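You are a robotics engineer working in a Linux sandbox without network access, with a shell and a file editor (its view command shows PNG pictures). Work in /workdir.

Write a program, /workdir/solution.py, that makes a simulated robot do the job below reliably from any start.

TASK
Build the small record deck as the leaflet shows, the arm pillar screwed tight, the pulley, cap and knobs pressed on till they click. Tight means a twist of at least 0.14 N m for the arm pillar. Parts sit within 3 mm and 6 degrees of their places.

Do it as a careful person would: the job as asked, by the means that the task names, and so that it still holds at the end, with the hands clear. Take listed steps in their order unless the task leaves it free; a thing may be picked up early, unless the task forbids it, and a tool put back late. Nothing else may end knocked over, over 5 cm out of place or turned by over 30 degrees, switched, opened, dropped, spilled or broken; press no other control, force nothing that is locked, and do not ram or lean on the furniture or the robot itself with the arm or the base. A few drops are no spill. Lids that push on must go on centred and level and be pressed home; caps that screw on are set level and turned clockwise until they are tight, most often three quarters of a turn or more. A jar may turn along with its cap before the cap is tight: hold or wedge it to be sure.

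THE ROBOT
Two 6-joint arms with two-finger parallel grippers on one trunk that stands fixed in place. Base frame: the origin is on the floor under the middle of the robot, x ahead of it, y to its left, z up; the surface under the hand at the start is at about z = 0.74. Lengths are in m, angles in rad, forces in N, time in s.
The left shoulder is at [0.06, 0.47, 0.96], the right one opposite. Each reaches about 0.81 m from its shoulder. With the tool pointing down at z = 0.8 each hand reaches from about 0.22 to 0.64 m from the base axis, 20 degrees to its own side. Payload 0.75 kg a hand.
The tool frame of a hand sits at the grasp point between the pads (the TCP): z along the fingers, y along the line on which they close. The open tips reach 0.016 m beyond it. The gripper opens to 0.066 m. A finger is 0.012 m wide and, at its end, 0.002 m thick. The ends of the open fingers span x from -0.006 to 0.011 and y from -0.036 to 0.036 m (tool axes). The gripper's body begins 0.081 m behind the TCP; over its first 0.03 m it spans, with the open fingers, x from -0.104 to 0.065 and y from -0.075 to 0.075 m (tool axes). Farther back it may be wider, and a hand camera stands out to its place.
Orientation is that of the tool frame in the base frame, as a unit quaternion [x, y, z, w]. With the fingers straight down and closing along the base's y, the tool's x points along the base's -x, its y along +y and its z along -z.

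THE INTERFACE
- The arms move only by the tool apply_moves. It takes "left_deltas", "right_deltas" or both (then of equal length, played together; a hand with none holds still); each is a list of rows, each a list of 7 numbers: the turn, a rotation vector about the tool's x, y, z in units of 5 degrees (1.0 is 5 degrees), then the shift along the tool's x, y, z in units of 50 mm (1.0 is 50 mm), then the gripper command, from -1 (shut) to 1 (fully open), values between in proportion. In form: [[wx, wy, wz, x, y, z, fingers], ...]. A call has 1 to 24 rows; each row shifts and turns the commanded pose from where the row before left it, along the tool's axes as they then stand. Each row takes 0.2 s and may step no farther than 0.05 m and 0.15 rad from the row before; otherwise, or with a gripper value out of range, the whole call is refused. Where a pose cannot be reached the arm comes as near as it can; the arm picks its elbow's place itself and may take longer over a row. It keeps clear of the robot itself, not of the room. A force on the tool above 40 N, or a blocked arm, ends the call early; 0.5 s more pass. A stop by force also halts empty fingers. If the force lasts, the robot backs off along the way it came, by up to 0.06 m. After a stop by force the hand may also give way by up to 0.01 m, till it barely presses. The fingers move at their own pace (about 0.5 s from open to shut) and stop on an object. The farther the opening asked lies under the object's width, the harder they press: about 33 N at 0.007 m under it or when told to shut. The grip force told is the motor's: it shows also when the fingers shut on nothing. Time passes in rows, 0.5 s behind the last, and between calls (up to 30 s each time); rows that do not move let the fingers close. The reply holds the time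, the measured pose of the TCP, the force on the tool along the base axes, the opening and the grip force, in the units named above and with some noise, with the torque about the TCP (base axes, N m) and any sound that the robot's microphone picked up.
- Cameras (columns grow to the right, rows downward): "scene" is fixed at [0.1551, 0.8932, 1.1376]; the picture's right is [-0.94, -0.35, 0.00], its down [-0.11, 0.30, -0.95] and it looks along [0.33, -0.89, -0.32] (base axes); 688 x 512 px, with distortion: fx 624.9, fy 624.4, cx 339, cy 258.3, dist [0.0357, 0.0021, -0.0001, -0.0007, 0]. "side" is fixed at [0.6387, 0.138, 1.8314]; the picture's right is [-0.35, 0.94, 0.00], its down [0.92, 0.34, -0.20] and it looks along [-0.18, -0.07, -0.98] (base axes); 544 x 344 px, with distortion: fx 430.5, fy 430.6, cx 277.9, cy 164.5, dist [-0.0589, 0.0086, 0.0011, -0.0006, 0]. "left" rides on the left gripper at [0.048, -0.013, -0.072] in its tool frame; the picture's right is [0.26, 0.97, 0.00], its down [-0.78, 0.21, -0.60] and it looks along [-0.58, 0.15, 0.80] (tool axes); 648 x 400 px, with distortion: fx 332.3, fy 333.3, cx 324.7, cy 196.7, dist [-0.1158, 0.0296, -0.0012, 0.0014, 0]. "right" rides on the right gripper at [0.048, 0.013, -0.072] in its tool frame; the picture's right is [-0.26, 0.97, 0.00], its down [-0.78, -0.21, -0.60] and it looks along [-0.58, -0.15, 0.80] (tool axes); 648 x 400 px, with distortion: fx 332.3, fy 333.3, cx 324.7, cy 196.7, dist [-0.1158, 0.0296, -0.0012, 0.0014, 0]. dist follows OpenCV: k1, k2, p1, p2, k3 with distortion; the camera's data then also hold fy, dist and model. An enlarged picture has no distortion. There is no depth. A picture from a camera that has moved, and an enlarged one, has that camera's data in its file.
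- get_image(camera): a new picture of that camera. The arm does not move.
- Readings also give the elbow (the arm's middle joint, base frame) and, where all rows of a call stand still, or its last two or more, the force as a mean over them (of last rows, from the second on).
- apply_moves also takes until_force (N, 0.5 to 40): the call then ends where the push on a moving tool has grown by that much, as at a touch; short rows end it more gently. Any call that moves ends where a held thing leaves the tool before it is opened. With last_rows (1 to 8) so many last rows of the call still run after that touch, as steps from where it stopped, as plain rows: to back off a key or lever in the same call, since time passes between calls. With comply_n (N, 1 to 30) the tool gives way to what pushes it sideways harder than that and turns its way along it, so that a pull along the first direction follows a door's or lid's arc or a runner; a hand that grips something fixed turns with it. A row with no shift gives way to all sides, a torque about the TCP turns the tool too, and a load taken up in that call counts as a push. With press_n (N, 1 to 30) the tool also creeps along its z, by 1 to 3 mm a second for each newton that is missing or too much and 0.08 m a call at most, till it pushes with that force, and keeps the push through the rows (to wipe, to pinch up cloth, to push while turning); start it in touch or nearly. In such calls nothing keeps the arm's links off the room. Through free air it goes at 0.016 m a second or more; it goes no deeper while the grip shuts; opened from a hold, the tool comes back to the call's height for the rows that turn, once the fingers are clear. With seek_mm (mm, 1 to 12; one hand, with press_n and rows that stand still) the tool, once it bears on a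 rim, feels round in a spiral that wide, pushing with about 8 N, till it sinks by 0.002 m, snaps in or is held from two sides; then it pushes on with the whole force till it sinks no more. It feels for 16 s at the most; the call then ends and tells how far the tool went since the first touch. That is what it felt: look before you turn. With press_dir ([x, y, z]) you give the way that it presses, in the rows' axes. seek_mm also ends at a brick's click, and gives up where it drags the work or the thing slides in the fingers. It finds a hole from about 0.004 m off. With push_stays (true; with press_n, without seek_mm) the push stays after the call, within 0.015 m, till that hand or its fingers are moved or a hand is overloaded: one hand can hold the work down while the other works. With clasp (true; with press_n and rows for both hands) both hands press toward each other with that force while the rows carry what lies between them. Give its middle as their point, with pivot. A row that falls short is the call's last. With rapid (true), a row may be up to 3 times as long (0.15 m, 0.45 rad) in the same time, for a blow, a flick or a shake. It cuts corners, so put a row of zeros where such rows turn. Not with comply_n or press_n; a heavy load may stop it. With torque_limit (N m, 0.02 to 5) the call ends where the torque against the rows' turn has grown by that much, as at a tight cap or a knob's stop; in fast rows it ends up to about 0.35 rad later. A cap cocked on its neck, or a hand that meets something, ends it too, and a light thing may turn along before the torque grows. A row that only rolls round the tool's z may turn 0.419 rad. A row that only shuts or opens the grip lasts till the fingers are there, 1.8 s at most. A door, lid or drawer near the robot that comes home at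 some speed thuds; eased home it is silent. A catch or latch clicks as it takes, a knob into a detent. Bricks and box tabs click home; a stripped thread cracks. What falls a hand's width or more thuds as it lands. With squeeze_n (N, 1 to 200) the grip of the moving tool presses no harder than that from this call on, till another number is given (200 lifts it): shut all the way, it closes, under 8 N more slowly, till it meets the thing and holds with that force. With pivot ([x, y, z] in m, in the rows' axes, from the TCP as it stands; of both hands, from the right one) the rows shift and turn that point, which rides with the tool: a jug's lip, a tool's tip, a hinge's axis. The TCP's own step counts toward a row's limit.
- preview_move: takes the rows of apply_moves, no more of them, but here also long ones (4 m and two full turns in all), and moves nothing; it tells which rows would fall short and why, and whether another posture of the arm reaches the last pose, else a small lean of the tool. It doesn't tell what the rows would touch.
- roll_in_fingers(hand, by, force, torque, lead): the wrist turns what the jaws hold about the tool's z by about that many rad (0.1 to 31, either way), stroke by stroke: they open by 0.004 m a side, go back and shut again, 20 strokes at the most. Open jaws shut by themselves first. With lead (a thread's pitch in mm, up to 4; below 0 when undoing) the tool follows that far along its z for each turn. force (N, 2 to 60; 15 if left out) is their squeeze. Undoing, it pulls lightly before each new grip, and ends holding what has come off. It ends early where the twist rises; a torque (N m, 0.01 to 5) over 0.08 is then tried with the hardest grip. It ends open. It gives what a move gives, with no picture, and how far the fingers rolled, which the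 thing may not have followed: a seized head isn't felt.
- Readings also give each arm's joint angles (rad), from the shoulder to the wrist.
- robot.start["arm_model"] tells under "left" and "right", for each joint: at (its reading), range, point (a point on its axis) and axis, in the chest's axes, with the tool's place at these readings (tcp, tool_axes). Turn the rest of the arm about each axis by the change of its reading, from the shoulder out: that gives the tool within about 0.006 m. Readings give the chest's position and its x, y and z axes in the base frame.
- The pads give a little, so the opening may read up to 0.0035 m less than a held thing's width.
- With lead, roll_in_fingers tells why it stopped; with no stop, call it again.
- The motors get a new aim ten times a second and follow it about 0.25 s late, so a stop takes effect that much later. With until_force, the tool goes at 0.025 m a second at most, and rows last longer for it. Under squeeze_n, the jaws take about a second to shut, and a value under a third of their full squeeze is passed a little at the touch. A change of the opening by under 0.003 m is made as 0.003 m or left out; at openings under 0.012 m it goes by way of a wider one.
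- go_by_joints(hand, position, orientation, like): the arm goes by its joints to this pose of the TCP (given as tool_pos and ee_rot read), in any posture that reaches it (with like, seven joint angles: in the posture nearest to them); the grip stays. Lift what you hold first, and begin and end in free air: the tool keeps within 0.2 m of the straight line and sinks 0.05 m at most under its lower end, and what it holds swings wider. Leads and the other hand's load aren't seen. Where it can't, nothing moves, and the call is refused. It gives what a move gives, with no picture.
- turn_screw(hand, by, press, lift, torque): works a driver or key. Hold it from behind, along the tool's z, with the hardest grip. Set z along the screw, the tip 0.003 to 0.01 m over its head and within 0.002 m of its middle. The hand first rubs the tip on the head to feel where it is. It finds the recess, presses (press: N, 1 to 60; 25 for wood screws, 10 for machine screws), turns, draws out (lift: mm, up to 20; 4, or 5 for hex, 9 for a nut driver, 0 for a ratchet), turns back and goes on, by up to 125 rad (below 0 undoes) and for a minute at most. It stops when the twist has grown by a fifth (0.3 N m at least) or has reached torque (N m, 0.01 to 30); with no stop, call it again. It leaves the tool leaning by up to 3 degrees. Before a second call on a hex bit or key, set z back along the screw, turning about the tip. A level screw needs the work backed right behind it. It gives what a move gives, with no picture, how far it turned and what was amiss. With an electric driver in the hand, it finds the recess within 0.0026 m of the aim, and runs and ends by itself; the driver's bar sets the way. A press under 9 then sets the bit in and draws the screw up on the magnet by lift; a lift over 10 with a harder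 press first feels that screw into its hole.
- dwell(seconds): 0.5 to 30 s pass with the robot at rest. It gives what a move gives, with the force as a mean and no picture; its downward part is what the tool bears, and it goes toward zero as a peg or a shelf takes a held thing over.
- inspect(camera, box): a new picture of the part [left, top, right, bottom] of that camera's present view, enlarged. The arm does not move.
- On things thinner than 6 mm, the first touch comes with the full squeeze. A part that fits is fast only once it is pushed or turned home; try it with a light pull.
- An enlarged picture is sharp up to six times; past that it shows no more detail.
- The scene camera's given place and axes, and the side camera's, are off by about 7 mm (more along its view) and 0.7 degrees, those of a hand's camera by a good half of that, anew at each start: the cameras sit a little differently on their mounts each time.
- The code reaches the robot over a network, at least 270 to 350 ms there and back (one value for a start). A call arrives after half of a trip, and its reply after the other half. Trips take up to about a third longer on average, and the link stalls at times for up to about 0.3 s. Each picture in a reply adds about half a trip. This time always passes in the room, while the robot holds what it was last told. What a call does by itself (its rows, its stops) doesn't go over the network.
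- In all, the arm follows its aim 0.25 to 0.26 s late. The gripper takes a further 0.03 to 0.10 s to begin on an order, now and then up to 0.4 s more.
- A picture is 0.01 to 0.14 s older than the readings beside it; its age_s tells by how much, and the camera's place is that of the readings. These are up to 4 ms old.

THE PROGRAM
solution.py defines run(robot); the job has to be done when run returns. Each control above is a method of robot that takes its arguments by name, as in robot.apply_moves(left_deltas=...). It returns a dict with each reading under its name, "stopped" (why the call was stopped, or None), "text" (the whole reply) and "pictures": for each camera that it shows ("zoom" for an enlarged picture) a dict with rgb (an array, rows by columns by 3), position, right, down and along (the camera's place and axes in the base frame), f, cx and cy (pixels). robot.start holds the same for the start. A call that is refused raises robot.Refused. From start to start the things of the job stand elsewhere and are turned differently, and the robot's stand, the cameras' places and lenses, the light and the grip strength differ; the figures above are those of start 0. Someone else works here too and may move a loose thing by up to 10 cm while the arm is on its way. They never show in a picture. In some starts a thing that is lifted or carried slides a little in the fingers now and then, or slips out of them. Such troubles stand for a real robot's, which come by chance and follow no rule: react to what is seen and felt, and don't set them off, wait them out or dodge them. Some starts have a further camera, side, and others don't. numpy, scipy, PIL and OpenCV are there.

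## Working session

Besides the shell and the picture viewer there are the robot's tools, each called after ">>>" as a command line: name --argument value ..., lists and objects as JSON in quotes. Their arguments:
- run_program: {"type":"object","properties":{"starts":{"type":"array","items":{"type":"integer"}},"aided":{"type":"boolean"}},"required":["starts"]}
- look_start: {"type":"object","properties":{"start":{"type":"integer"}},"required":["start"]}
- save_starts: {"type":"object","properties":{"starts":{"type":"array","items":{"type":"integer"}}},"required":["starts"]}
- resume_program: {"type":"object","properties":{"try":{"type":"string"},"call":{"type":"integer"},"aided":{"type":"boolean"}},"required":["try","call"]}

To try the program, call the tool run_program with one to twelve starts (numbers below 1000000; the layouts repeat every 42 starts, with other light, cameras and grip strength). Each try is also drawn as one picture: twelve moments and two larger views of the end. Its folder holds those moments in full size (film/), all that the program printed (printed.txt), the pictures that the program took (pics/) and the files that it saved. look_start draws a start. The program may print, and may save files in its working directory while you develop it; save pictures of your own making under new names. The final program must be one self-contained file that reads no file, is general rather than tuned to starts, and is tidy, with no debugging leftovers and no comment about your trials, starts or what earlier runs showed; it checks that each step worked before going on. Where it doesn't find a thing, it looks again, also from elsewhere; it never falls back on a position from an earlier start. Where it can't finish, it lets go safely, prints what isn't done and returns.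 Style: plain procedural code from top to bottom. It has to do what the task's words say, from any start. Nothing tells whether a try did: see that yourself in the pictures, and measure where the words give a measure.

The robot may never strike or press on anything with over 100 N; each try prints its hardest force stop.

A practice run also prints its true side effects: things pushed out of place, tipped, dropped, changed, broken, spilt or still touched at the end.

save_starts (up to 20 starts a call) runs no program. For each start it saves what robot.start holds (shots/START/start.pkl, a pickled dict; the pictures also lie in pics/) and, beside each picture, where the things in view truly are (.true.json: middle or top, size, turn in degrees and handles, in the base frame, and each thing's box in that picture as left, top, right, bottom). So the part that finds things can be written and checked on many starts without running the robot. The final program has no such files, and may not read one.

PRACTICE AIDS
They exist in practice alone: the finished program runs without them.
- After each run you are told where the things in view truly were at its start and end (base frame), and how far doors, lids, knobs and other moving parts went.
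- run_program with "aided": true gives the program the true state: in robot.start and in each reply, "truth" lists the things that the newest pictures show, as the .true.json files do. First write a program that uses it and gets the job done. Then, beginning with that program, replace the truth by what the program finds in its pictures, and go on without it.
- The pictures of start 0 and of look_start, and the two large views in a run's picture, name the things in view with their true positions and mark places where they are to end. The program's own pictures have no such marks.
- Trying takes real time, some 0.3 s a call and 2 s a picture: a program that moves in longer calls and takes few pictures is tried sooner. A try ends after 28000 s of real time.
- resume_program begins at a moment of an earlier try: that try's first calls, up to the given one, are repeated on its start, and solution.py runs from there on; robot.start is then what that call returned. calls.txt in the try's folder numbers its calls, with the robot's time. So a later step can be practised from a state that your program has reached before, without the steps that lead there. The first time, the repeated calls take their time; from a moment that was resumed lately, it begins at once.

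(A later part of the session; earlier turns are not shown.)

```bash
cd /workdir && cat src/k_handling.py
```

```text
# ---------------------------------------------------------------- measuring a part from near

def box_round(part, pose, margin):
    return (carry(pose, part.shape.corners)[:, None] + margin * np.r_[np.eye(3), -np.eye(3)]).reshape(-1, 3)


def spread_of(part, pose, shift, turn):
    """The covariance of a twist of the part's pose, from the spreads of its core along and about the axes."""
    return np.linalg.inv(about(pose, part.core.centre, stiffness(shift, turn)))


def nearest_free_arm(place):
    return min(S.arms, key=lambda arm: norm(place - arm.shoulder) + (arm.held is not None))


def cartridge_evidence(part, pose, view):
    """Red (above 0) or no red where only this way round of the headshell would show its cartridge, in square mm."""
    cartridge, eye = part.shape.solids[1:], carry(inv(pose), view.pose[:3, 3])
    points = skin(SimpleNamespace(solids=cartridge), 0.5 * MM)
    points = points[~hidden(part.shape.solids, points, eye) & shown(view, carry(pose, points)) & ~hidden(
        cartridge, carry(END_FOR_END, 1.5 * points - 0.5 * eye), carry(END_FOR_END, eye), -0.4 * MM)]
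    if not len(points):
        return 0.0
    pixels, depth = project(view, carry(pose, points))
    cell = 0.7 * MM * view.f / depth.mean()
    tints = np.log((sample(view.levels[0], np.unique(np.round(pixels / cell), axis=0) * cell) + 6) / (view.arm.green + 6))
    return 0.5 * np.clip((tints[:, 0] - tints[:, 1] - 0.33) / 0.2, -1, 1).sum()


def settle_direction(part, arm, views):
    """The headshell's ends look alike but for the cartridge under one of them, so it is also seen from low down."""
    place, ground = carry(part.pose, part.middle), ground_map(bodies())
    side_on = wrap(2 * (heading(part.pose[:3, 0]) - heading(place - arm.shoulder))) / 2
    evidence = 0.0
    for turn in (side_on, side_on - 0.7 * np.sign(side_on), -side_on):
        T = viewpoint(arm, ground, place, 0.15, turn, 0.95)
        views += [] if T is None else [look_from(arm, T, box_round(part, part.pose, 0.008))]
        while views:
            view = facing(views.pop(), bodies([part])[2:])
            pose = fit_near(part.shape, part.pose, view, spread_of(part, part.pose, 1.5 * MM, 0.02)).pose
            evidence += cartridge_evidence(part, pose, view) - cartridge_evidence(part, pose @ END_FOR_END, view)
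            note('direction', part, None, [view], evidence)
        if abs(evidence) > 12:
            break
    part.pose = part.pose @ END_FOR_END if evidence < 0 else part.pose


def examine(part):
    """Looks at a loose part from near and from two sides and fits it afresh; returns the merit of that fit."""
    place, ground, views = carry(part.pose, part.middle), ground_map(bodies()), []
    arm = nearest_free_arm(place)
    for turn in (-0.7, 0.7):
        T = viewpoint(arm, ground, place, 0.14 + part.radius, turn + S.random.uniform(-0.25, 0.25), 0.55)
        views += [] if T is None else [look_from(arm, T, box_round(part, part.pose, 0.015))]
    fits = []
    for reach, lift in np.array([(10, 0), (14, 2.5), (14, -2.5), (24, 1)]) * MM:
        if not any(fit.merit > CLEAR_MERIT for fit in fits):
            fits += filter(None, [search_part(part, views, [carry(part.pose, part.core.centre) - EZ * 0.012], reach, lift)])
    fit = max(fits, key=lambda fit: fit.merit, default=None)
    note('examine', part, fit, views)
    if fit is None or fit.merit < FAIR_MERIT:
        return 0.0
    part.pose = fit.pose
    if part.name == "headshell":
        settle_direction(part, arm, views)
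    return fit.merit


def measure(part, expected, view, spread):
    """The part's fit in this view, near the expected pose."""
    fit = fit_near(part.shape, expected, view, spread)
    fit.merit = max(judge(part, fit.pose, [view]), 0.55 * fit.score)  # In the hand's shadow its colour can't be trusted.
    note('measure', part, fit, [view], expected)
    return fit


def measure_grasp(arm, view, known, span):
    """Fits the held part between the fingers, which keep it centred and square but let it slide and turn.
    One view tells little of depth and tilt, so the known grasp is given up only for a clearly better fit."""
    part, expected, turned = arm.held, view.tool @ known, np.kron(np.eye(2), view.tool[:3, :3])
    bare, fits = SimpleNamespace(**{**vars(view), "blockers": view.blockers[:1]}), []
    for shift, turn in span * np.array([((1.2, 0.35, 2), (0.9, 1.8, 0.9)), ((5, 1, 6), (3.5, 14, 3.5))]):
        spread = turned @ np.diag(np.r_[shift * MM, turn * DEG] ** 2) @ turned.T
        if part.name == "arm":
            spread[3:, 3:] += np.outer(expected[:3, 2], expected[:3, 2]) * (shift[2] * 3.5 * DEG) ** 2
        spread = np.linalg.inv(about(expected, carry(inv(known), PAD_POINTS[1]), np.linalg.inv(spread)))
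        fits.append(measure(part, expected, bare, spread))
    slipped = int(fits[1].score > fits[0].score + 0.1)
    if fits[slipped].merit < FAIR_MERIT:
        return False
    arm.grasp = inv(view.tool) @ fits[slipped].pose
    arm.sure_grasp = arm.grasp if slipped else arm.sure_grasp
    return True


def holding(arm):
    return abs(arm.gap + 1.5 * MM - arm.width) < 5 * MM


def check_grasp(arm):
    """Makes sure that the part is still in the hand, and finds how it sits there."""
    if not holding(arm):
        raise Setback("it is not between the fingers")
    if not measure_grasp(arm, shot(arm, box_round(arm.held, true_tool(arm) @ arm.grasp, 6 * MM)), arm.sure_grasp, 1):
        raise Setback("it is not seen between the fingers")


# ---------------------------------------------------------------- picking up and putting down

def backed(T, distance):
    return shifted(T, -distance * T[:3, 2])


def reach_for(arm, tool, room):
    """Slides the open fingers round what lies at this pose, with this much room between them to spare."""
    must(glide(arm, backed(tool, 0.017)))
    close_in(arm, tool, PAD_POINTS[1], tool[:3, 2], 0.013, 0.2 * room)
    must(glide(arm, backed(tool, 0.002), stride=0.008))
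    close_in(arm, tool, PAD_POINTS[1], tool[:3, 2], -0.3 * MM, 1.2 * MM, 2 * MM)


def grip(part, move):
    """Takes hold of the part as planned, after a last look from just before it."""
    arm, planned = move.arm, pose_of(part)
    arm.opening = min(FULL_GAP, move.width + move.room)
    go(arm, backed(move.tool, BACK_OFF))
    view = facing(shot(arm, box_round(part, planned, 8 * MM)), bodies([part])[2:])
    fit = measure(part, planned, view, spread_of(part, planned, np.array([2.5, 2.5, 1.2]) * MM, 0.03))
    if fit.merit < FAIR_MERIT:
        raise Setback("it is no longer where it was")
    reach_for(arm, fit.pose @ inv(planned) @ move.tool, move.room)
    middle = carry(inv(true_tool(arm)) @ fit.pose @ inv(move.part_in_hand), PAD_POINTS[1])
    set_fingers(arm, 0)
    arm.held, arm.width = part, move.width
    arm.grasp = arm.sure_grasp = shifted(move.part_in_hand, (middle - PAD_POINTS[1]) * (1, 0, 1))
    note('closed', part, None, [], np.r_[arm.gap, middle - PAD_POINTS[1]] * 1000)
    if not holding(arm):
        raise Setback("the fingers have missed it")


def pick_up(part, move):
    """Lifts a loose part, or draws a mounted one off its seat."""
    arm, way_out = move.arm, -run_in(part) if part.mounted else EZ * 0.025
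    grip(part, move)
    goal = shifted(true_tool(arm), way_out)
    for share in (0.6, 0):
        must(glide(arm, shifted(goal, -share * way_out), stride=0.006, free=False))
        if miss_of(arm, goal, np.zeros(3), unit(way_out))[1] > share * norm(way_out) + 7 * MM and force_on(arm) @ unit(way_out) < -14:
            let_go(arm)
            raise Setback("it does not come away")
    part.pose, part.mounted, part.fastened = None, False, False
    check_grasp(arm)


def let_go(arm):
    """Eases off, opens the fingers and draws them back."""
    lean(arm, np.zeros(3), np.zeros(3))
    tool = true_tool(arm)
    set_fingers(arm, arm.width + FINGER_ROOM)
    arm.held = None
    distances = [d for d in np.linspace(0, BACK_OFF, 8) if d == 0 or within_reach(arm, backed(tool, d), -0.05)]
    glide(arm, backed(tool, distances[-1]), stride=0.008, free=False)


def put_down(arm, tool):
    part, pose = arm.held, tool @ arm.grasp
    go(arm, shifted(tool, EZ * 0.025))
    check_grasp(arm)
    tool = pose @ inv(arm.grasp)
    must(glide(arm, shifted(tool, EZ * 0.003), stride=0.008))
    for _ in range(3):
        short = miss_of(arm, tool, np.zeros(3), -EZ)[1]
        if short < -1.5 * MM or force_on(arm)[2] > 5.5:
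            break
        must(nudge(arm, np.zeros(3), -EZ * (short + 2 * MM), -EZ, free=False))
    part.pose = shifted(true_tool(arm) @ arm.grasp, -EZ * miss_of(arm, tool, np.zeros(3), -EZ)[1])
    note('down', part, None, [], np.r_[(true_tool(arm)[:3, 3] - tool[:3, 3]) * 1000, force_on(arm)])
    let_go(arm)


def put_aside(arm):
    """Lowers the held part onto a free spot by feel, however it sits in the fingers."""
    part, ground, now = arm.held, ground_map(bodies()), true_tool(arm)
    points = np.r_[carry(arm.grasp, part.skin), hand_points(arm.gap)[0]]
    options = []
    for spot in free_spots(part, ground):
        turns = [(0, rot(EZ * turn) @ now[:3, :3]) for turn in np.arange(0, 2 * np.pi, 15 * DEG)]
        turns += [(1.5, tool_turned(heading(spot - arm.shoulder), tilt)) for tilt in GRASP_TILTS[:9]]
        tools = np.array([frame(spot + EZ * (0.012 - (points @ R[2]).min()), R) for _, R in turns])
        costs = tool_costs(arm, tools, arm.gap + FINGER_ROOM, ground, -EZ * 0.01) + [cost for cost, _ in turns]
        options.append((costs.min(), tools[costs.argmin()], spot))
    _, tool, spot = min(options, key=lambda option: option[0])
    go(arm, tool)
    for _ in range(12):
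        if force_on(arm)[2] > 6 or carry(true_tool(arm), FINGER_SKIN)[:, 2].min() < spot[2] + 2 * MM:
            break
        must(nudge(arm, np.zeros(3), -EZ * 3.5 * MM, -EZ, free=False))
    part.last_seen = spot
    let_go(arm)


# ---------------------------------------------------------------- mounting

def mounted_things():
    return [(part.shape, pose_of(part)) for part in S.parts if part.mounted]


def find_plinth():
    """Sights the plinth from two sides: where it was, else farther round, else wherever the scene camera shows it."""
    before = S.calibration.copy(), S.doubt.copy()
    for shift, turn, anew in ((0.002, 0.01, None), (0.012, 0.05, None), (0.012, 0.04, 0), (0.012, 0.04, np.pi)):
        S.calibration, S.doubt = before[0].copy(), before[1].copy()
        if anew is not None:
            coarse, old = plinth_seen_by("scene"), S.calibration[PLINTH_STATE]
            S.calibration[PLINTH_STATE] = *coarse[:2, 3], old[2], old[3] + wrap(2 * (heading(coarse[:3, 0]) - old[3])) / 2 + anew
        loosen_plinth(shift, turn)
        arm = nearest_free_arm(plinth_pose()[:3, 3])
        poses = [viewpoint(arm, ground_map(bodies()), plinth_pose()[:3, 3], 0.27, side, 0.5) for side in (-0.7, 0.7)]
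        if all(sight_plinth(look_from(arm, T), mounted_things(), 0.5) for T in poses if T is not None):
            S.plinth_sure = True
            return
    S.calibration, S.doubt = before
    loosen_plinth(0, 0)
    raise Setback("the plinth cannot be found")


def measure_base(part, view):
    """Where the part's base stands as seen from the hand, in the frame in which the hand's pose is reckoned."""
    if len(visible_edges(SHAPES["plinth"], plinth_pose(), facing(view, mounted_things()), 4)[0]) > 70:
        if not sight_plinth(view, mounted_things()) and not S.plinth_sure:
            raise Setback("the plinth is not where it was")
    pose = base_pose(part)
    if part.base:
        base = part_named(part.base)
        fit = measure(base, pose, facing(view, bodies([base])[2:]),
                      spread_of(base, pose, np.array([0.6, 0.6, 0.4]) * MM, np.array([0.4, 0.4, 1.8]) * DEG))
        if fit.merit < FAIR_MERIT and part.level:
            raise Setback("the %s is not where it was" % base.label)
        pose = fit.pose if fit.merit > FAIR_MERIT else pose
    return true_tool(view.arm, view.q) @ inv(view.tool) @ pose


def nearest_seat(part, base, pose):
    """Among the poses that count as seated on this base, the one turned most like the given pose."""
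    seats = base @ part.seat @ part.symmetries
    seat = seats[(seats[:, :3, :3] * pose[:3, :3]).sum((1, 2)).argmax()]
    return seat @ frame(R=rot(EZ * rotvec(seat[:3, :3].T @ pose[:3, :3]) * part.round))


def line_up(arm, tool):
    """Brings the held part to just before its seat; returns the tool's pose at the seat, the way in and the point
    of the part that goes first, in the tool's frame."""
    part = arm.held
    go(arm, shifted(tool, EZ * 0.01 - run_in(part)))
    check_grasp(arm)
    for last in (False, True):
        view = shot(arm)
        base = measure_base(part, view)
        if last and not measure_grasp(arm, view, arm.grasp, 0.6):
            check_grasp(arm)
        tool, way = nearest_seat(part, base, true_tool(arm) @ arm.grasp) @ inv(arm.grasp), base[:3, :3] @ part.way
        if not last or norm(twist_between(true_tool(arm), tool)[3:]) > 2 * DEG:
            must(glide(arm, shifted(tool, EZ * 0.002 * part.level - run_in(part)), stride=0.006))
    mouths = np.array([part.mouth, 2 * part.middle - part.mouth][:1 + part.two_faced])
    return tool, way, carry(arm.grasp, mouths[(carry(tool @ arm.grasp, mouths) @ way).argmax()])


def slide_in(arm, tool, way, mouth):
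    """Slides the part toward its seat in short steps; returns how far short of it it has come to rest."""
    part = arm.held
    across, short = miss_of(arm, tool, mouth, way)
    for step in range(24):
        if step == 0 or (step < 8 and short > part.depth - 0.5 * MM and norm(across) > 1 * MM):
            close_in(arm, tool, mouth, way, part.depth + 1 * MM, 0.6 * MM, 2 * MM)
            across, short = miss_of(arm, tool, mouth, way)
            aim = short
        before, entering = short, short > part.depth - 4 * MM
        aim = max(min(aim, short) - (2 if entering else 6) * MM, min(short, 0) - 3 * MM)
        share = 0.8 if short > part.depth - 1.5 * MM else 0.3
        must(nudge(arm, mouth, across * share + way * (short - aim), way, free=aim > part.depth))
        across, short = miss_of(arm, tool, mouth, way)
        note('slide', arm.held, None, [], np.r_[np.r_[aim, short, across] * 1000, force_on(arm)])
        base_has_moved = part.level and -8 * MM < short < min(-1.5 * MM, before - 0.7 * MM)
        if short - aim > (3.5 if part.level and entering else 5) * MM or (aim < -2.9 * MM and not base_has_moved):
            break
    return short


def feel_in(arm, tool, way, mouth):
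    """Feels round for the hole; returns how far short of its seat the part is then."""
    depth = arm.held.depth
    if not arm.held.level:
        send_rows(arm, np.zeros((4, 6)), press_n=9, seek_mm=4, press_dir=[float(v) for v in way @ true_tool(arm)[:3, :3]])
        across, short = miss_of(arm, tool, mouth, way)
        note('seek', arm.held, None, [], (np.r_[short, across] * 1000, force_on(arm), S.reading["stopped"]))
        return short if norm(across) < 6 * MM else depth
    # A steady level push would shove the plinth along, so the places round the reckoned one are tried one by one.
    for angle in np.array([0, 180, 60, 240, 120, 300]) * DEG:
        must(lean(arm, np.zeros(3), mouth))
        must(nudge(arm, mouth, -way * 3 * MM, way, free=False))
        short = slide_in(arm, shifted(tool, rot(way * angle) @ EZ * 1.5 * MM), way, mouth)
        if short < depth - 4 * MM:
            break
    return short


def install(arm, tool):
    part = arm.held
    tool, way, mouth = line_up(arm, tool)
    S.plinth_sure = False
    short = slide_in(arm, tool, way, mouth)
    if short > part.depth - 4 * MM:
        short = feel_in(arm, tool, way, mouth)
    loosen_plinth(*((1.5 * MM, 0.6 * DEG) if part.level else (0.5 * MM, 0.15 * DEG)))
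    for force in (7, 10) if part.level else (7, 11, 12):
        if (2.5 if part.fastening else 1.2) * MM < short < part.depth - 4 * MM and part.fastening != "screw":
            must(lean(arm, way * force, mouth))
            across, short = miss_of(arm, tool, mouth, way)
            note('lean', part, None, [], np.r_[np.r_[short, across] * 1000, force_on(arm)])
    allowed = 8.5 * MM if part.fastening == "screw" else 4.5 * MM if part.level else max(4.5 * MM, part.depth - 14 * MM)
    if short > allowed and S.clicks == part.clicks:
        lean(arm, np.zeros(3), mouth)
        glide(arm, shifted(true_tool(arm), -way * (part.depth - short + 0.012)), stride=0.006, free=False)
        raise Setback("it did not go on")
    part.pose = inv(plinth_pose()) @ nearest_seat(part, base_pose(part), true_tool(arm) @ arm.grasp)
    part.mounted = True
    let_go(arm)


def seat_error(part):
    """Looks at a mounted part: how far it is short of its seat, how far to the side of it, and how much turned."""
    arm, fits = nearest_free_arm(pose_of(part)[:3, 3]), []
    for span, side, slope in ((1, 0, 0.9), (3, 0.9, 0.75), (3, -0.9, 0.75)):
        T = viewpoint(arm, ground_map(bodies()), carry(pose_of(part), part.middle), 0.13 + part.radius,
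                      side + S.random.uniform(-0.5, 0.5), slope)
        if T is None or (fits and fits[-1].merit > GOOD_MERIT):
            continue
        base = measure_base(part, look_from(arm, T))
        seat, way = nearest_seat(part, base, pose_of(part)), base[:3, :3] @ part.way
        view = facing(shot(arm, box_round(part, seat, 8 * MM)), bodies([part])[2:])
        spread = spread_of(part, seat, 0.6 * MM * span, np.array([1.5, 1.5, 3]) * DEG * span)
        spread[:3, :3] += np.outer(way, way) * (4 * MM) ** 2
        fits.append(measure(part, seat, view, spread))
        fits[-1].on_base = inv(base) @ fits[-1].pose
    fit = max(fits, key=lambda fit: fit.merit, default=None)
    if fit is None or fit.merit < FAIR_MERIT:
        part.last_seen, part.pose, part.mounted = pose_of(part)[:3, 3], None, False
        raise Setback("it is not on its seat")
    part.pose = inv(plinth_pose()) @ base_pose(part) @ fit.on_base
    seat = nearest_seat(part, np.eye(4), fit.on_base)
    miss = carry(seat, part.core.centre) - carry(fit.on_base, part.core.centre)
    note('seated', part, None, [], fit.on_base[:3, 3] * 1000)
    return miss @ part.way, norm(np.cross(miss, part.way)), norm(twist_between(fit.on_base, seat)[3:])
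```

```bash
cd /workdir && cat src/l_fastening.py src/m_room.py src/n_job.py
```

```text
# ---------------------------------------------------------------- pressing and screwing

PRESSING_FORCES = (10, 14) + (17,) * 7 + (21,) * 8 + (25,) * 8
THREAD_PITCH = 1.25 * MM
TIGHT_TWIST = 0.17  # N m above that of free turning: the twist asked for, and a margin for the noise of the reading.


def plan_press(part):
    """The arm and the tool pose for pressing on the middle of the part's top, and the point of the tips that does it."""
    top, ground = carry(pose_of(part), part.middle) + EZ * part.middle[2], ground_map(bodies([part]))
    ways, options = [(turn, tilt) for tilt in GRASP_TILTS[:10] for turn in np.arange(-0.9, 1, 0.3)], []
    for arm in S.arms:
        turns = [tool_turned(heading(top - arm.shoulder) + turn, tilt) for turn, tilt in ways]
        tips = [FINGER_TIP - EX * np.clip(30 * R[2, 0], -5, 5) * MM for R in turns]
        tools = np.array([frame(top - R @ tip, R) for R, tip in zip(turns, tips)])
        costs = tool_costs(arm, moved(tools, -EZ * 2 * MM), 0, ground, -EZ * 0.02) + [abs(turn) * tilt for turn, tilt in ways]
        options.append((costs.min(), arm, tools[costs.argmin()], tips[costs.argmin()]))
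    cost, arm, tool, tip = min(options, key=lambda option: option[0])
    if not np.isfinite(cost):
        raise Setback("it cannot be reached for pressing")
    return arm, tool, tip


def touch_top(arm, tool, tip):
    """Sets the shut finger tips lightly on the middle of the part's top."""
    go(arm, shifted(tool, EZ * 0.015))
    must(glide(arm, shifted(tool, EZ * 0.006), stride=0.008))
    close_in(arm, tool, tip, -EZ, 1 * MM, 0.8 * MM, 2.5 * MM)
    stalls = 0
    for _ in range(6):
        across, short = miss_of(arm, tool, tip, -EZ)
        must(nudge(arm, tip, 0.6 * across * (short > -0.5 * MM) - EZ * (max(short, 0) + 1.5 * MM), -EZ, free=False))
        stalls += short < 1 * MM and short - miss_of(arm, tool, tip, -EZ)[1] < 0.4 * MM
        note('touch', None, None, [], np.r_[force_on(arm), (carry(true_tool(arm), tip) - carry(tool, tip)) * 1000])
        if stalls > 1 or (short < 1 * MM and force_on(arm)[2] > 3.5):
            return


def rock_home(arm, tip, way):
    """Presses ever harder till there is a click. A part only clicks while it stands straight, and a slanted hand
    cocks it, so the tips rock it to and fro, less hard than would make them slip."""
    start, clicks = carry(true_tool(arm), tip), S.clicks
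    outward, aside = unit((start - arm.shoulder) * (1, 1, 0)), np.zeros(3)
    slant = true_tool(arm)[:3, 2] @ outward
    for force in PRESSING_FORCES:
        pressed = lean(arm, aside - EZ * force, tip)
        drift = (carry(true_tool(arm), tip) - start) * (1, 1, 0)
        note('press', None, None, [], np.r_[force, aside @ outward, force_on(arm), np.r_[drift @ outward, np.cross(outward, drift)[2], carry(true_tool(arm), tip)[2] - start[2]] * 1000, 0])
        if not pressed or S.clicks > clicks or norm(drift) > 4.5 * MM or norm(force_on(arm)) > 36:
            return
        aside = aside - 1000 * (drift - outward * (drift @ outward))
        if drift @ outward * way > 0.9 * MM or aside @ outward * way > (0.4 + 0.5 * slant * way) * force:
            aside, way = aside - outward * way * 7, -way
        elif force > PRESSING_FORCES[0]:
            aside = aside + outward * way * 3.5


def press_home(part):
    """Presses on the part's top with the shut finger tips; true if it has clicked."""
    arm, tool, tip = plan_press(part)
    arm.opening, clicks = 0, S.clicks
    touch_top(arm, tool, tip)
    rock_home(arm, tip, 1 if part.efforts % 2 else -1)
    lean(arm, np.zeros(3), tip)
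    glide(arm, shifted(true_tool(arm), EZ * 0.015), free=False)
    loosen_plinth(0.7 * MM, 0.25 * DEG)
    S.plinth_sure = False
    return S.clicks > clicks


def plan_stroke(part):
    """The grasp that lets a hand turn the mounted part farthest clockwise in one stroke."""
    pose, ground, count = pose_of(part), ground_map(bodies([part])), len(part.symmetries)
    pose = frame(pose[:3, 3])
    tools, best = pose @ part.symmetries[::-1] @ part.grasps.poses[:, None], None
    for arm in S.arms:
        costs = tool_costs(arm, tools.reshape(-1, 4, 4), part.grasps.widths[0] + FINGER_ROOM, ground, -EZ * 0.005)
        fine, joints = costs.reshape(-1, count) < 0.45, joints_for(arm, tools)
        linked = fine & np.roll(fine, -1, 1) & (np.abs(np.roll(joints, -1, 1) - joints).max(2) < 0.45)
        runs = np.cumprod([np.roll(linked, -n, 1) for n in range(count // 2)], axis=0).sum(0)
        worth = runs * (1.2 - tools[:, :, 2, 2] - 3 * part.grasps.costs[:, None])
        grasp, first = np.unravel_index(worth.argmax(), worth.shape)
        if runs[grasp, first] > 1 and (best is None or worth.max() > best.worth):
            best = SimpleNamespace(arm=arm, tool=tools[grasp, first], width=part.grasps.widths[0], room=FINGER_ROOM,
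                                   part_in_hand=inv(tools[grasp, first]) @ pose, worth=worth.max(),
                                   angle=runs[grasp, first] * 2 * np.pi / count)
    return best


def is_tight(twists):
    """Whether the last readings of the twist lie well enough above those of the free turning before them."""
    rises = np.array(twists) - np.median(twists[:-2] + [0.04] * 3)
    return rises[-1] > TIGHT_TWIST + 0.05 or (len(rises) > 1 and rises[-2:].mean() > TIGHT_TWIST)


def screw_tight(part, short):
    """Turns the part clockwise, stroke by stroke, till the twist says that it is tight; false if it never does."""
    move, twists = plan_stroke(part), []
    if move is None:
        raise Setback("there is no room to turn it")
    note('stroke', part, None, [], (move.arm.name, move.angle / DEG, angle_between(move.tool[:3, 2], -EZ) / DEG))
    arm, S.plinth_sure, sinking = move.arm, False, THREAD_PITCH * move.angle / (2 * np.pi)
    angles = np.linspace(0, move.angle, 3 * int(np.ceil(move.angle / 0.8)) + 1)[1:]
    for _ in range(int((max(short, 0) + 1.5 * THREAD_PITCH) / sinking) + 1):
        grip(part, move)
        first, middle = shifted(true_tool(arm), -EZ * 1.5 * MM), (true_tool(arm) @ arm.grasp)[:3, 3]
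        for piece_of_turn in np.reshape([reading_for(arm, turned_about(first, middle, -angle)) for angle in angles], (-1, 3, 6)):
            must(follow(arm, piece_of_turn, free=False))
            twists.append(S.reading[arm.name + "_moment"][2])
            if is_tight(twists):
                break
        note('turn', part, None, [], (twists[-len(angles) // 3:], [(t['centre'], t['yaw']) for t in true_of('pillar')]))
        drift = np.r_[(true_tool(arm) @ arm.grasp)[:2, 3], middle[2] - sinking] - pose_of(part)[:3, 3]
        part.pose, move.tool = inv(plinth_pose()) @ shifted(pose_of(part), drift), shifted(move.tool, drift)
        let_go(arm)
        if is_tight(twists):
            break
    loosen_plinth(2.5 * MM, 1 * DEG)
    return is_tight(twists)


# ---------------------------------------------------------------- making room
# Where the plinth stands so that a part or its seat is out of reach, it is drawn aside by one of its bare posts.

FEET = np.array([(x, y, 0) for x in (-122, 122) for y in (-82, 82)]) * MM
MOST_SHIFT, MOST_TURN = 0.04, 20 * DEG
POST = SimpleNamespace(symmetries=np.array([np.eye(4), END_FOR_END]),
                       grasps=grasps_of(cylinder(3, -10, 0, "metal").solids, [((0, 0, -3.5), EX, 6)]))


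def place_plinth(pose):
    S.calibration[PLINTH_STATE] = *pose[:3, 3], heading(pose[:3, 0])


def dragged(pose, post, shift):
    """The plinth's pose after this point of it has been drawn along, with its four feet sliding."""
    for _ in range(8):
        lever = pose[:3, :3] @ post
        turn = np.cross(lever, shift / 8)[2] / (FEET[0] @ FEET[0] + lever @ lever)
        pose = shifted(turned_about(pose, carry(pose, post), turn), shift / 8)
    return pose


def overhang(pose):
    """How far the outermost foot of the plinth would stand beyond the board's edge."""
    return (np.abs(carry(inv(S.board) @ pose, FEET)) - BOARD.corners.max(0))[:, :2].max()


def possible_drags():
    """The ways of drawing the plinth that a hand can make, which leave it on the board, clear of all else
    and near where it first stood."""
    pose, ground = plinth_pose(), ground_map(bodies())
    floor = ground_map(bodies()[:2] + [(part.shape, part.pose) for part in S.parts if part.pose is not None and not part.mounted])
    outline_points, drags = skin(SimpleNamespace(solids=SHAPES["plinth"].solids[:1]), 5 * MM), []
    for part in S.parts:
        post = part.seat[:3, 3] + EZ * part.depth
        for angle in np.arange(0, 2 * np.pi, np.pi / 8) if part.name in ("idler", "pillar", "knob") and not part.mounted else ():
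            way = rot(EZ * angle) @ EX
            costs, tools = grasp_costs(POST, POST.grasps, frame(carry(pose, post), rot(EZ * angle)), ground)
            for distance in np.arange(0.01, 0.085, 0.01):
                end = dragged(pose, post, way * distance)
                change = twist_between(S.first_plinth, end)
                reached = [np.where(reach_margin(arm, moved(own, way * (distance + 0.01))) > 0.05, 0, np.inf)
                           for arm, own in zip(S.arms, tools)]
                efforts = costs + POST.grasps.costs + reached
                if (not np.isfinite(efforts).any() or norm(change[:2]) > MOST_SHIFT or abs(change[5]) > MOST_TURN
                        or overhang(end) > max(overhang(pose), -0.01)
                        or height_at(floor[ROOMY], carry(end, outline_points)).max() > S.board[2, 3] + 6 * MM):
                    break
                n, grasp = np.unravel_index(efforts.argmin(), efforts.shape)
                drags.append(SimpleNamespace(arm=S.arms[n], tool=inv(pose) @ tools[n, grasp], post=post, way=way,
                                             distance=distance, end=end, cost=efforts.min() + 4 * distance))
    return drags


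def awkwardness(part, plinth):
    """How hard the part would be to take up and to seat with the plinth at this pose."""
    now = plinth_pose()
    place_plinth(plinth)
    ground = ground_map(bodies([part]))
    cost = seat_costs(part, part.grasps, ground)[0].min()
    if np.isfinite(cost):
        cost += min(grasp_costs(part, part.grasps, pose_of(part), ground, liberty=liberty)[0].min() for liberty in LIBERTIES[:40:8])
    place_plinth(now)
    return cost


def drag_plinth(drag):
    arm, point = drag.arm, PAD_POINTS[1]
    arm.width = POST.grasps.widths[0]
    arm.opening = arm.width + FINGER_ROOM
    go(arm, backed(plinth_pose() @ drag.tool, BACK_OFF))
    sight_plinth(shot(arm), mounted_things())
    reach_for(arm, plinth_pose() @ drag.tool, FINGER_ROOM)
    set_fingers(arm, 0)
    start, force, S.plinth_sure = true_tool(arm), 6, False
    goal, short = shifted(start, drag.way * drag.distance), drag.distance
    for _ in range(40):
        aim = reading_for(arm, shifted(goal, -drag.way * max(short - 6 * MM, 0))) + strain_for(arm, drag.way * force, point)
        if short < 2 * MM or force > 26 or arm.gap < 2 * MM or not follow(arm, np.array([aim] * 2), free=False):
            break
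        short, before = miss_of(arm, goal, point, drag.way)[1], short
        force += 2.5 * (before - short < 2 * MM)
        note('drag', None, None, [], np.r_[force, short * 1000, miss_of(arm, goal, point, drag.way)[0] * 1000, force_on(arm), arm.gap * 1000])
    place_plinth(dragged(plinth_pose(), drag.post, (carry(true_tool(arm), point) - carry(start, point)) * (1, 1, 0)))
    loosen_plinth(5 * MM, 2 * DEG)
    let_go(arm)
    find_plinth()


def make_room(part):
    costs = [(drag.cost + 2 * awkwardness(part, drag.end), drag) for drag in possible_drags()]
    cost, drag = min(costs, key=lambda pair: pair[0], default=(np.inf, None))
    if not np.isfinite(cost):
        raise Setback("no hand can bring it to its place")
    note('room', part, None, [], (drag.arm.name, drag.post, drag.way, drag.distance, drag.cost, cost))
    drag_plinth(drag)


# ---------------------------------------------------------------- the job

TRIES = 10


def locate(part):
    """Makes sure where a loose part lies; if it has gone, looks round its last place and then everywhere."""
    doubtful, searches = [], ((0, 0), (0.13, 0.06), (0.25, 0.06), (np.inf, 0.06), (np.inf, 0.2))
    for radius, margin in searches if part.vain_searches < 3 else searches[:1]:
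        if radius == np.inf:
            for other in S.parts:
                other.pose = other.pose if other.mounted else None
        if radius == np.inf or (radius and part.last_seen is not None):
            points = table_points(margin)
            if radius < np.inf:
                points = points[np.linalg.norm((points - part.last_seen)[:, :2], axis=1) < radius]
            find_parts(survey(points))
        if part.pose is not None:
            place = carry(part.pose, part.core.centre)
            part.last_seen = place if part.last_seen is None or not radius else part.last_seen
            merit = examine(part)
            if merit > GOOD_MERIT:
                part.last_seen, part.not_at = place, []
                return
            doubtful += [(merit, part.pose)] if merit else []
            part.pose, part.not_at = None, part.not_at + [place] * (radius > 0)
    part.not_at, part.vain_searches = [], part.vain_searches + 1
    if not doubtful:
        raise Setback("it cannot be found")
    part.pose = max(doubtful, key=lambda pair: pair[0])[1]


def fetch(part):
    move = plan_pick(part)
    if move is None:
        return make_room(part)
    note('plan', part, None, [], (move.arm.name, round(angle_between(move.tool[:3, 2], -EZ) / DEG), round(move.own_cost, 2), round(move.cost, 2)))
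    part.places, part.clicks, part.move = move.places, S.clicks, move
    pick_up(part, move)


def finish(part):
    """Looks how a mounted part sits, and fastens it, takes it off again or counts it as done."""
    short, aside, turned = seat_error(part)
    note('error', part, None, [], np.array([short * 1000, aside * 1000, turned / DEG]))
    part.fastened |= part.fastening == "click" and S.clicks > part.clicks
    loose = part.fastening and not part.fastened
    if loose and aside < 2.5 * MM and turned < 9 * DEG and short < part.depth - 3 * MM and part.efforts < 5:
        part.efforts += 1
        part.fastened = press_home(part) if part.fastening == "click" else screw_tight(part, short)
    elif -2.8 * MM < short < (2.8 if part.fastening else 1.8) * MM and aside < 2.5 * MM and turned < 5 * DEG:
        part.pose, part.done = inv(plinth_pose()) @ nearest_seat(part, base_pose(part), pose_of(part)), True
    elif part.doubts < 1 or part.fastened:
        part.doubts += 1
        part.fastened &= part.fastening == "click"
    else:
        part.doubts = 0
        fetch(part)
        raise Setback("it did not sit right")


def advance(part):
    """Takes the next step toward having the part in its place."""
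    holder = next((arm for arm in S.arms if arm.held is part), None)
    if holder:
        goal = plan_place(holder, part.places) if holder.mishaps < (1 if part.level else 3) else None
        if goal is None:
            put_aside(holder)
        else:
            (install if goal[1] else put_down)(holder, goal[0])
        holder.mishaps = 0
    elif part.mounted:
        finish(part)
    else:
        locate(part)
        fetch(part)


def recover(part):
    """After a setback: lets go of what isn't carried, and makes sure of the plinth if it may have been moved."""
    if part.move:
        part.mishaps[S.arms.index(part.move.arm), part.move.grasp] += 0.1
    for arm in S.arms:
        if arm.held and (arm.held.pose is not None or not holding(arm)):
            part.last_seen = true_tool(arm)[:3, 3]
            let_go(arm)
            seat = base_pose(part) @ part.seat
            if part.pose is None and norm(part.last_seen - seat[:3, 3]) < 0.05:
                part.pose, part.mounted = inv(plinth_pose()) @ seat, True  # It may have stayed on its seat.
        arm.mishaps = arm.mishaps + 1 if arm.held else 0
    if not S.plinth_sure or part.mounted or any(arm.held for arm in S.arms):
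        find_plinth()


def attempt(label, step, *arguments):
    """Takes a step; if it goes wrong in any way, says so and returns false."""
    try:
        step(*arguments)
    except Exception as reason:
        print("%s: %s" % (label, reason))
        note('SETBACK', None, None, [], '%s: %s' % (label, reason if isinstance(reason, Setback) else traceback.format_exc()))
        return False
    return True


def mount(part):
    """Works on the part till it is done or too much has gone wrong."""
    setbacks, upset = 0, False
    for _ in range(6 * TRIES):
        upset = not attempt(part.label, recover if upset else advance, part)
        setbacks += upset
        if part.done or setbacks > TRIES:
            break


def on_the_brink(part):
    """Whether the part lies on its round side at the board's very edge, from where a jolt would send it rolling off."""
    x, y, _ = np.abs(carry(inv(S.board) @ part.pose, part.core.centre))
    return part.round and abs(part.pose[2, 2]) < 0.3 and abs(max(x - 0.39, y - 0.16)) < 4 * MM


def lift_away(part):
    locate(part)
    move = plan_pick(part, to_seat=False)
    if move and on_the_brink(part):
        pick_up(part, move)


def get_ready(camera):
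    views = look_round(camera)
    learn_green(views)
    S.parts, S.first_plinth = list_parts(), plinth_pose()
    find_parts(views)
    note('found', None, None, views, ['%s %.2f' % (p.name[:4], p.fit.merit) for p in S.parts if p.pose is not None])


def build():
    """Mounts the parts in the leaflet's order, then looks again at those that only rest on their seats."""
    for part in S.parts:
        if part.pose is not None and on_the_brink(part):
            attempt(part.label, lift_away, part)
            clear_hands()
            attempt(part.label, locate, part)
    for part in S.parts:
        note('checkpoint', part, None, [])
        mount(part)
        if not part.done:
            return
    for part in map(part_named, ("weight", "counterweight", "headshell")):
        part.done = False
        mount(part)


def clear_hand(arm):
    if arm.held and arm.held.pose is not None:
        let_go(arm)
    elif arm.held:
        put_aside(arm)
    park(arm)


def clear_hands():
    for arm in sorted(S.arms, key=lambda arm: arm.held is None):
        for _ in range(3):
            if attempt(arm.name + " hand", clear_hand, arm):
                break


def run(robot):
    start_up(robot)
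    if any(attempt("looking round", get_ready, camera) for camera in ("scene", "right", "left")):
        build()
    clear_hands()
    faults = [part.label + (" is not in its place" if not part.done else " is not known to be fast")
              for part in S.parts or list_parts() if not part.done or (part.fastening and not part.fastened)]
    print("Not done: " + "; ".join(faults) if faults else "The record deck is built.")
```

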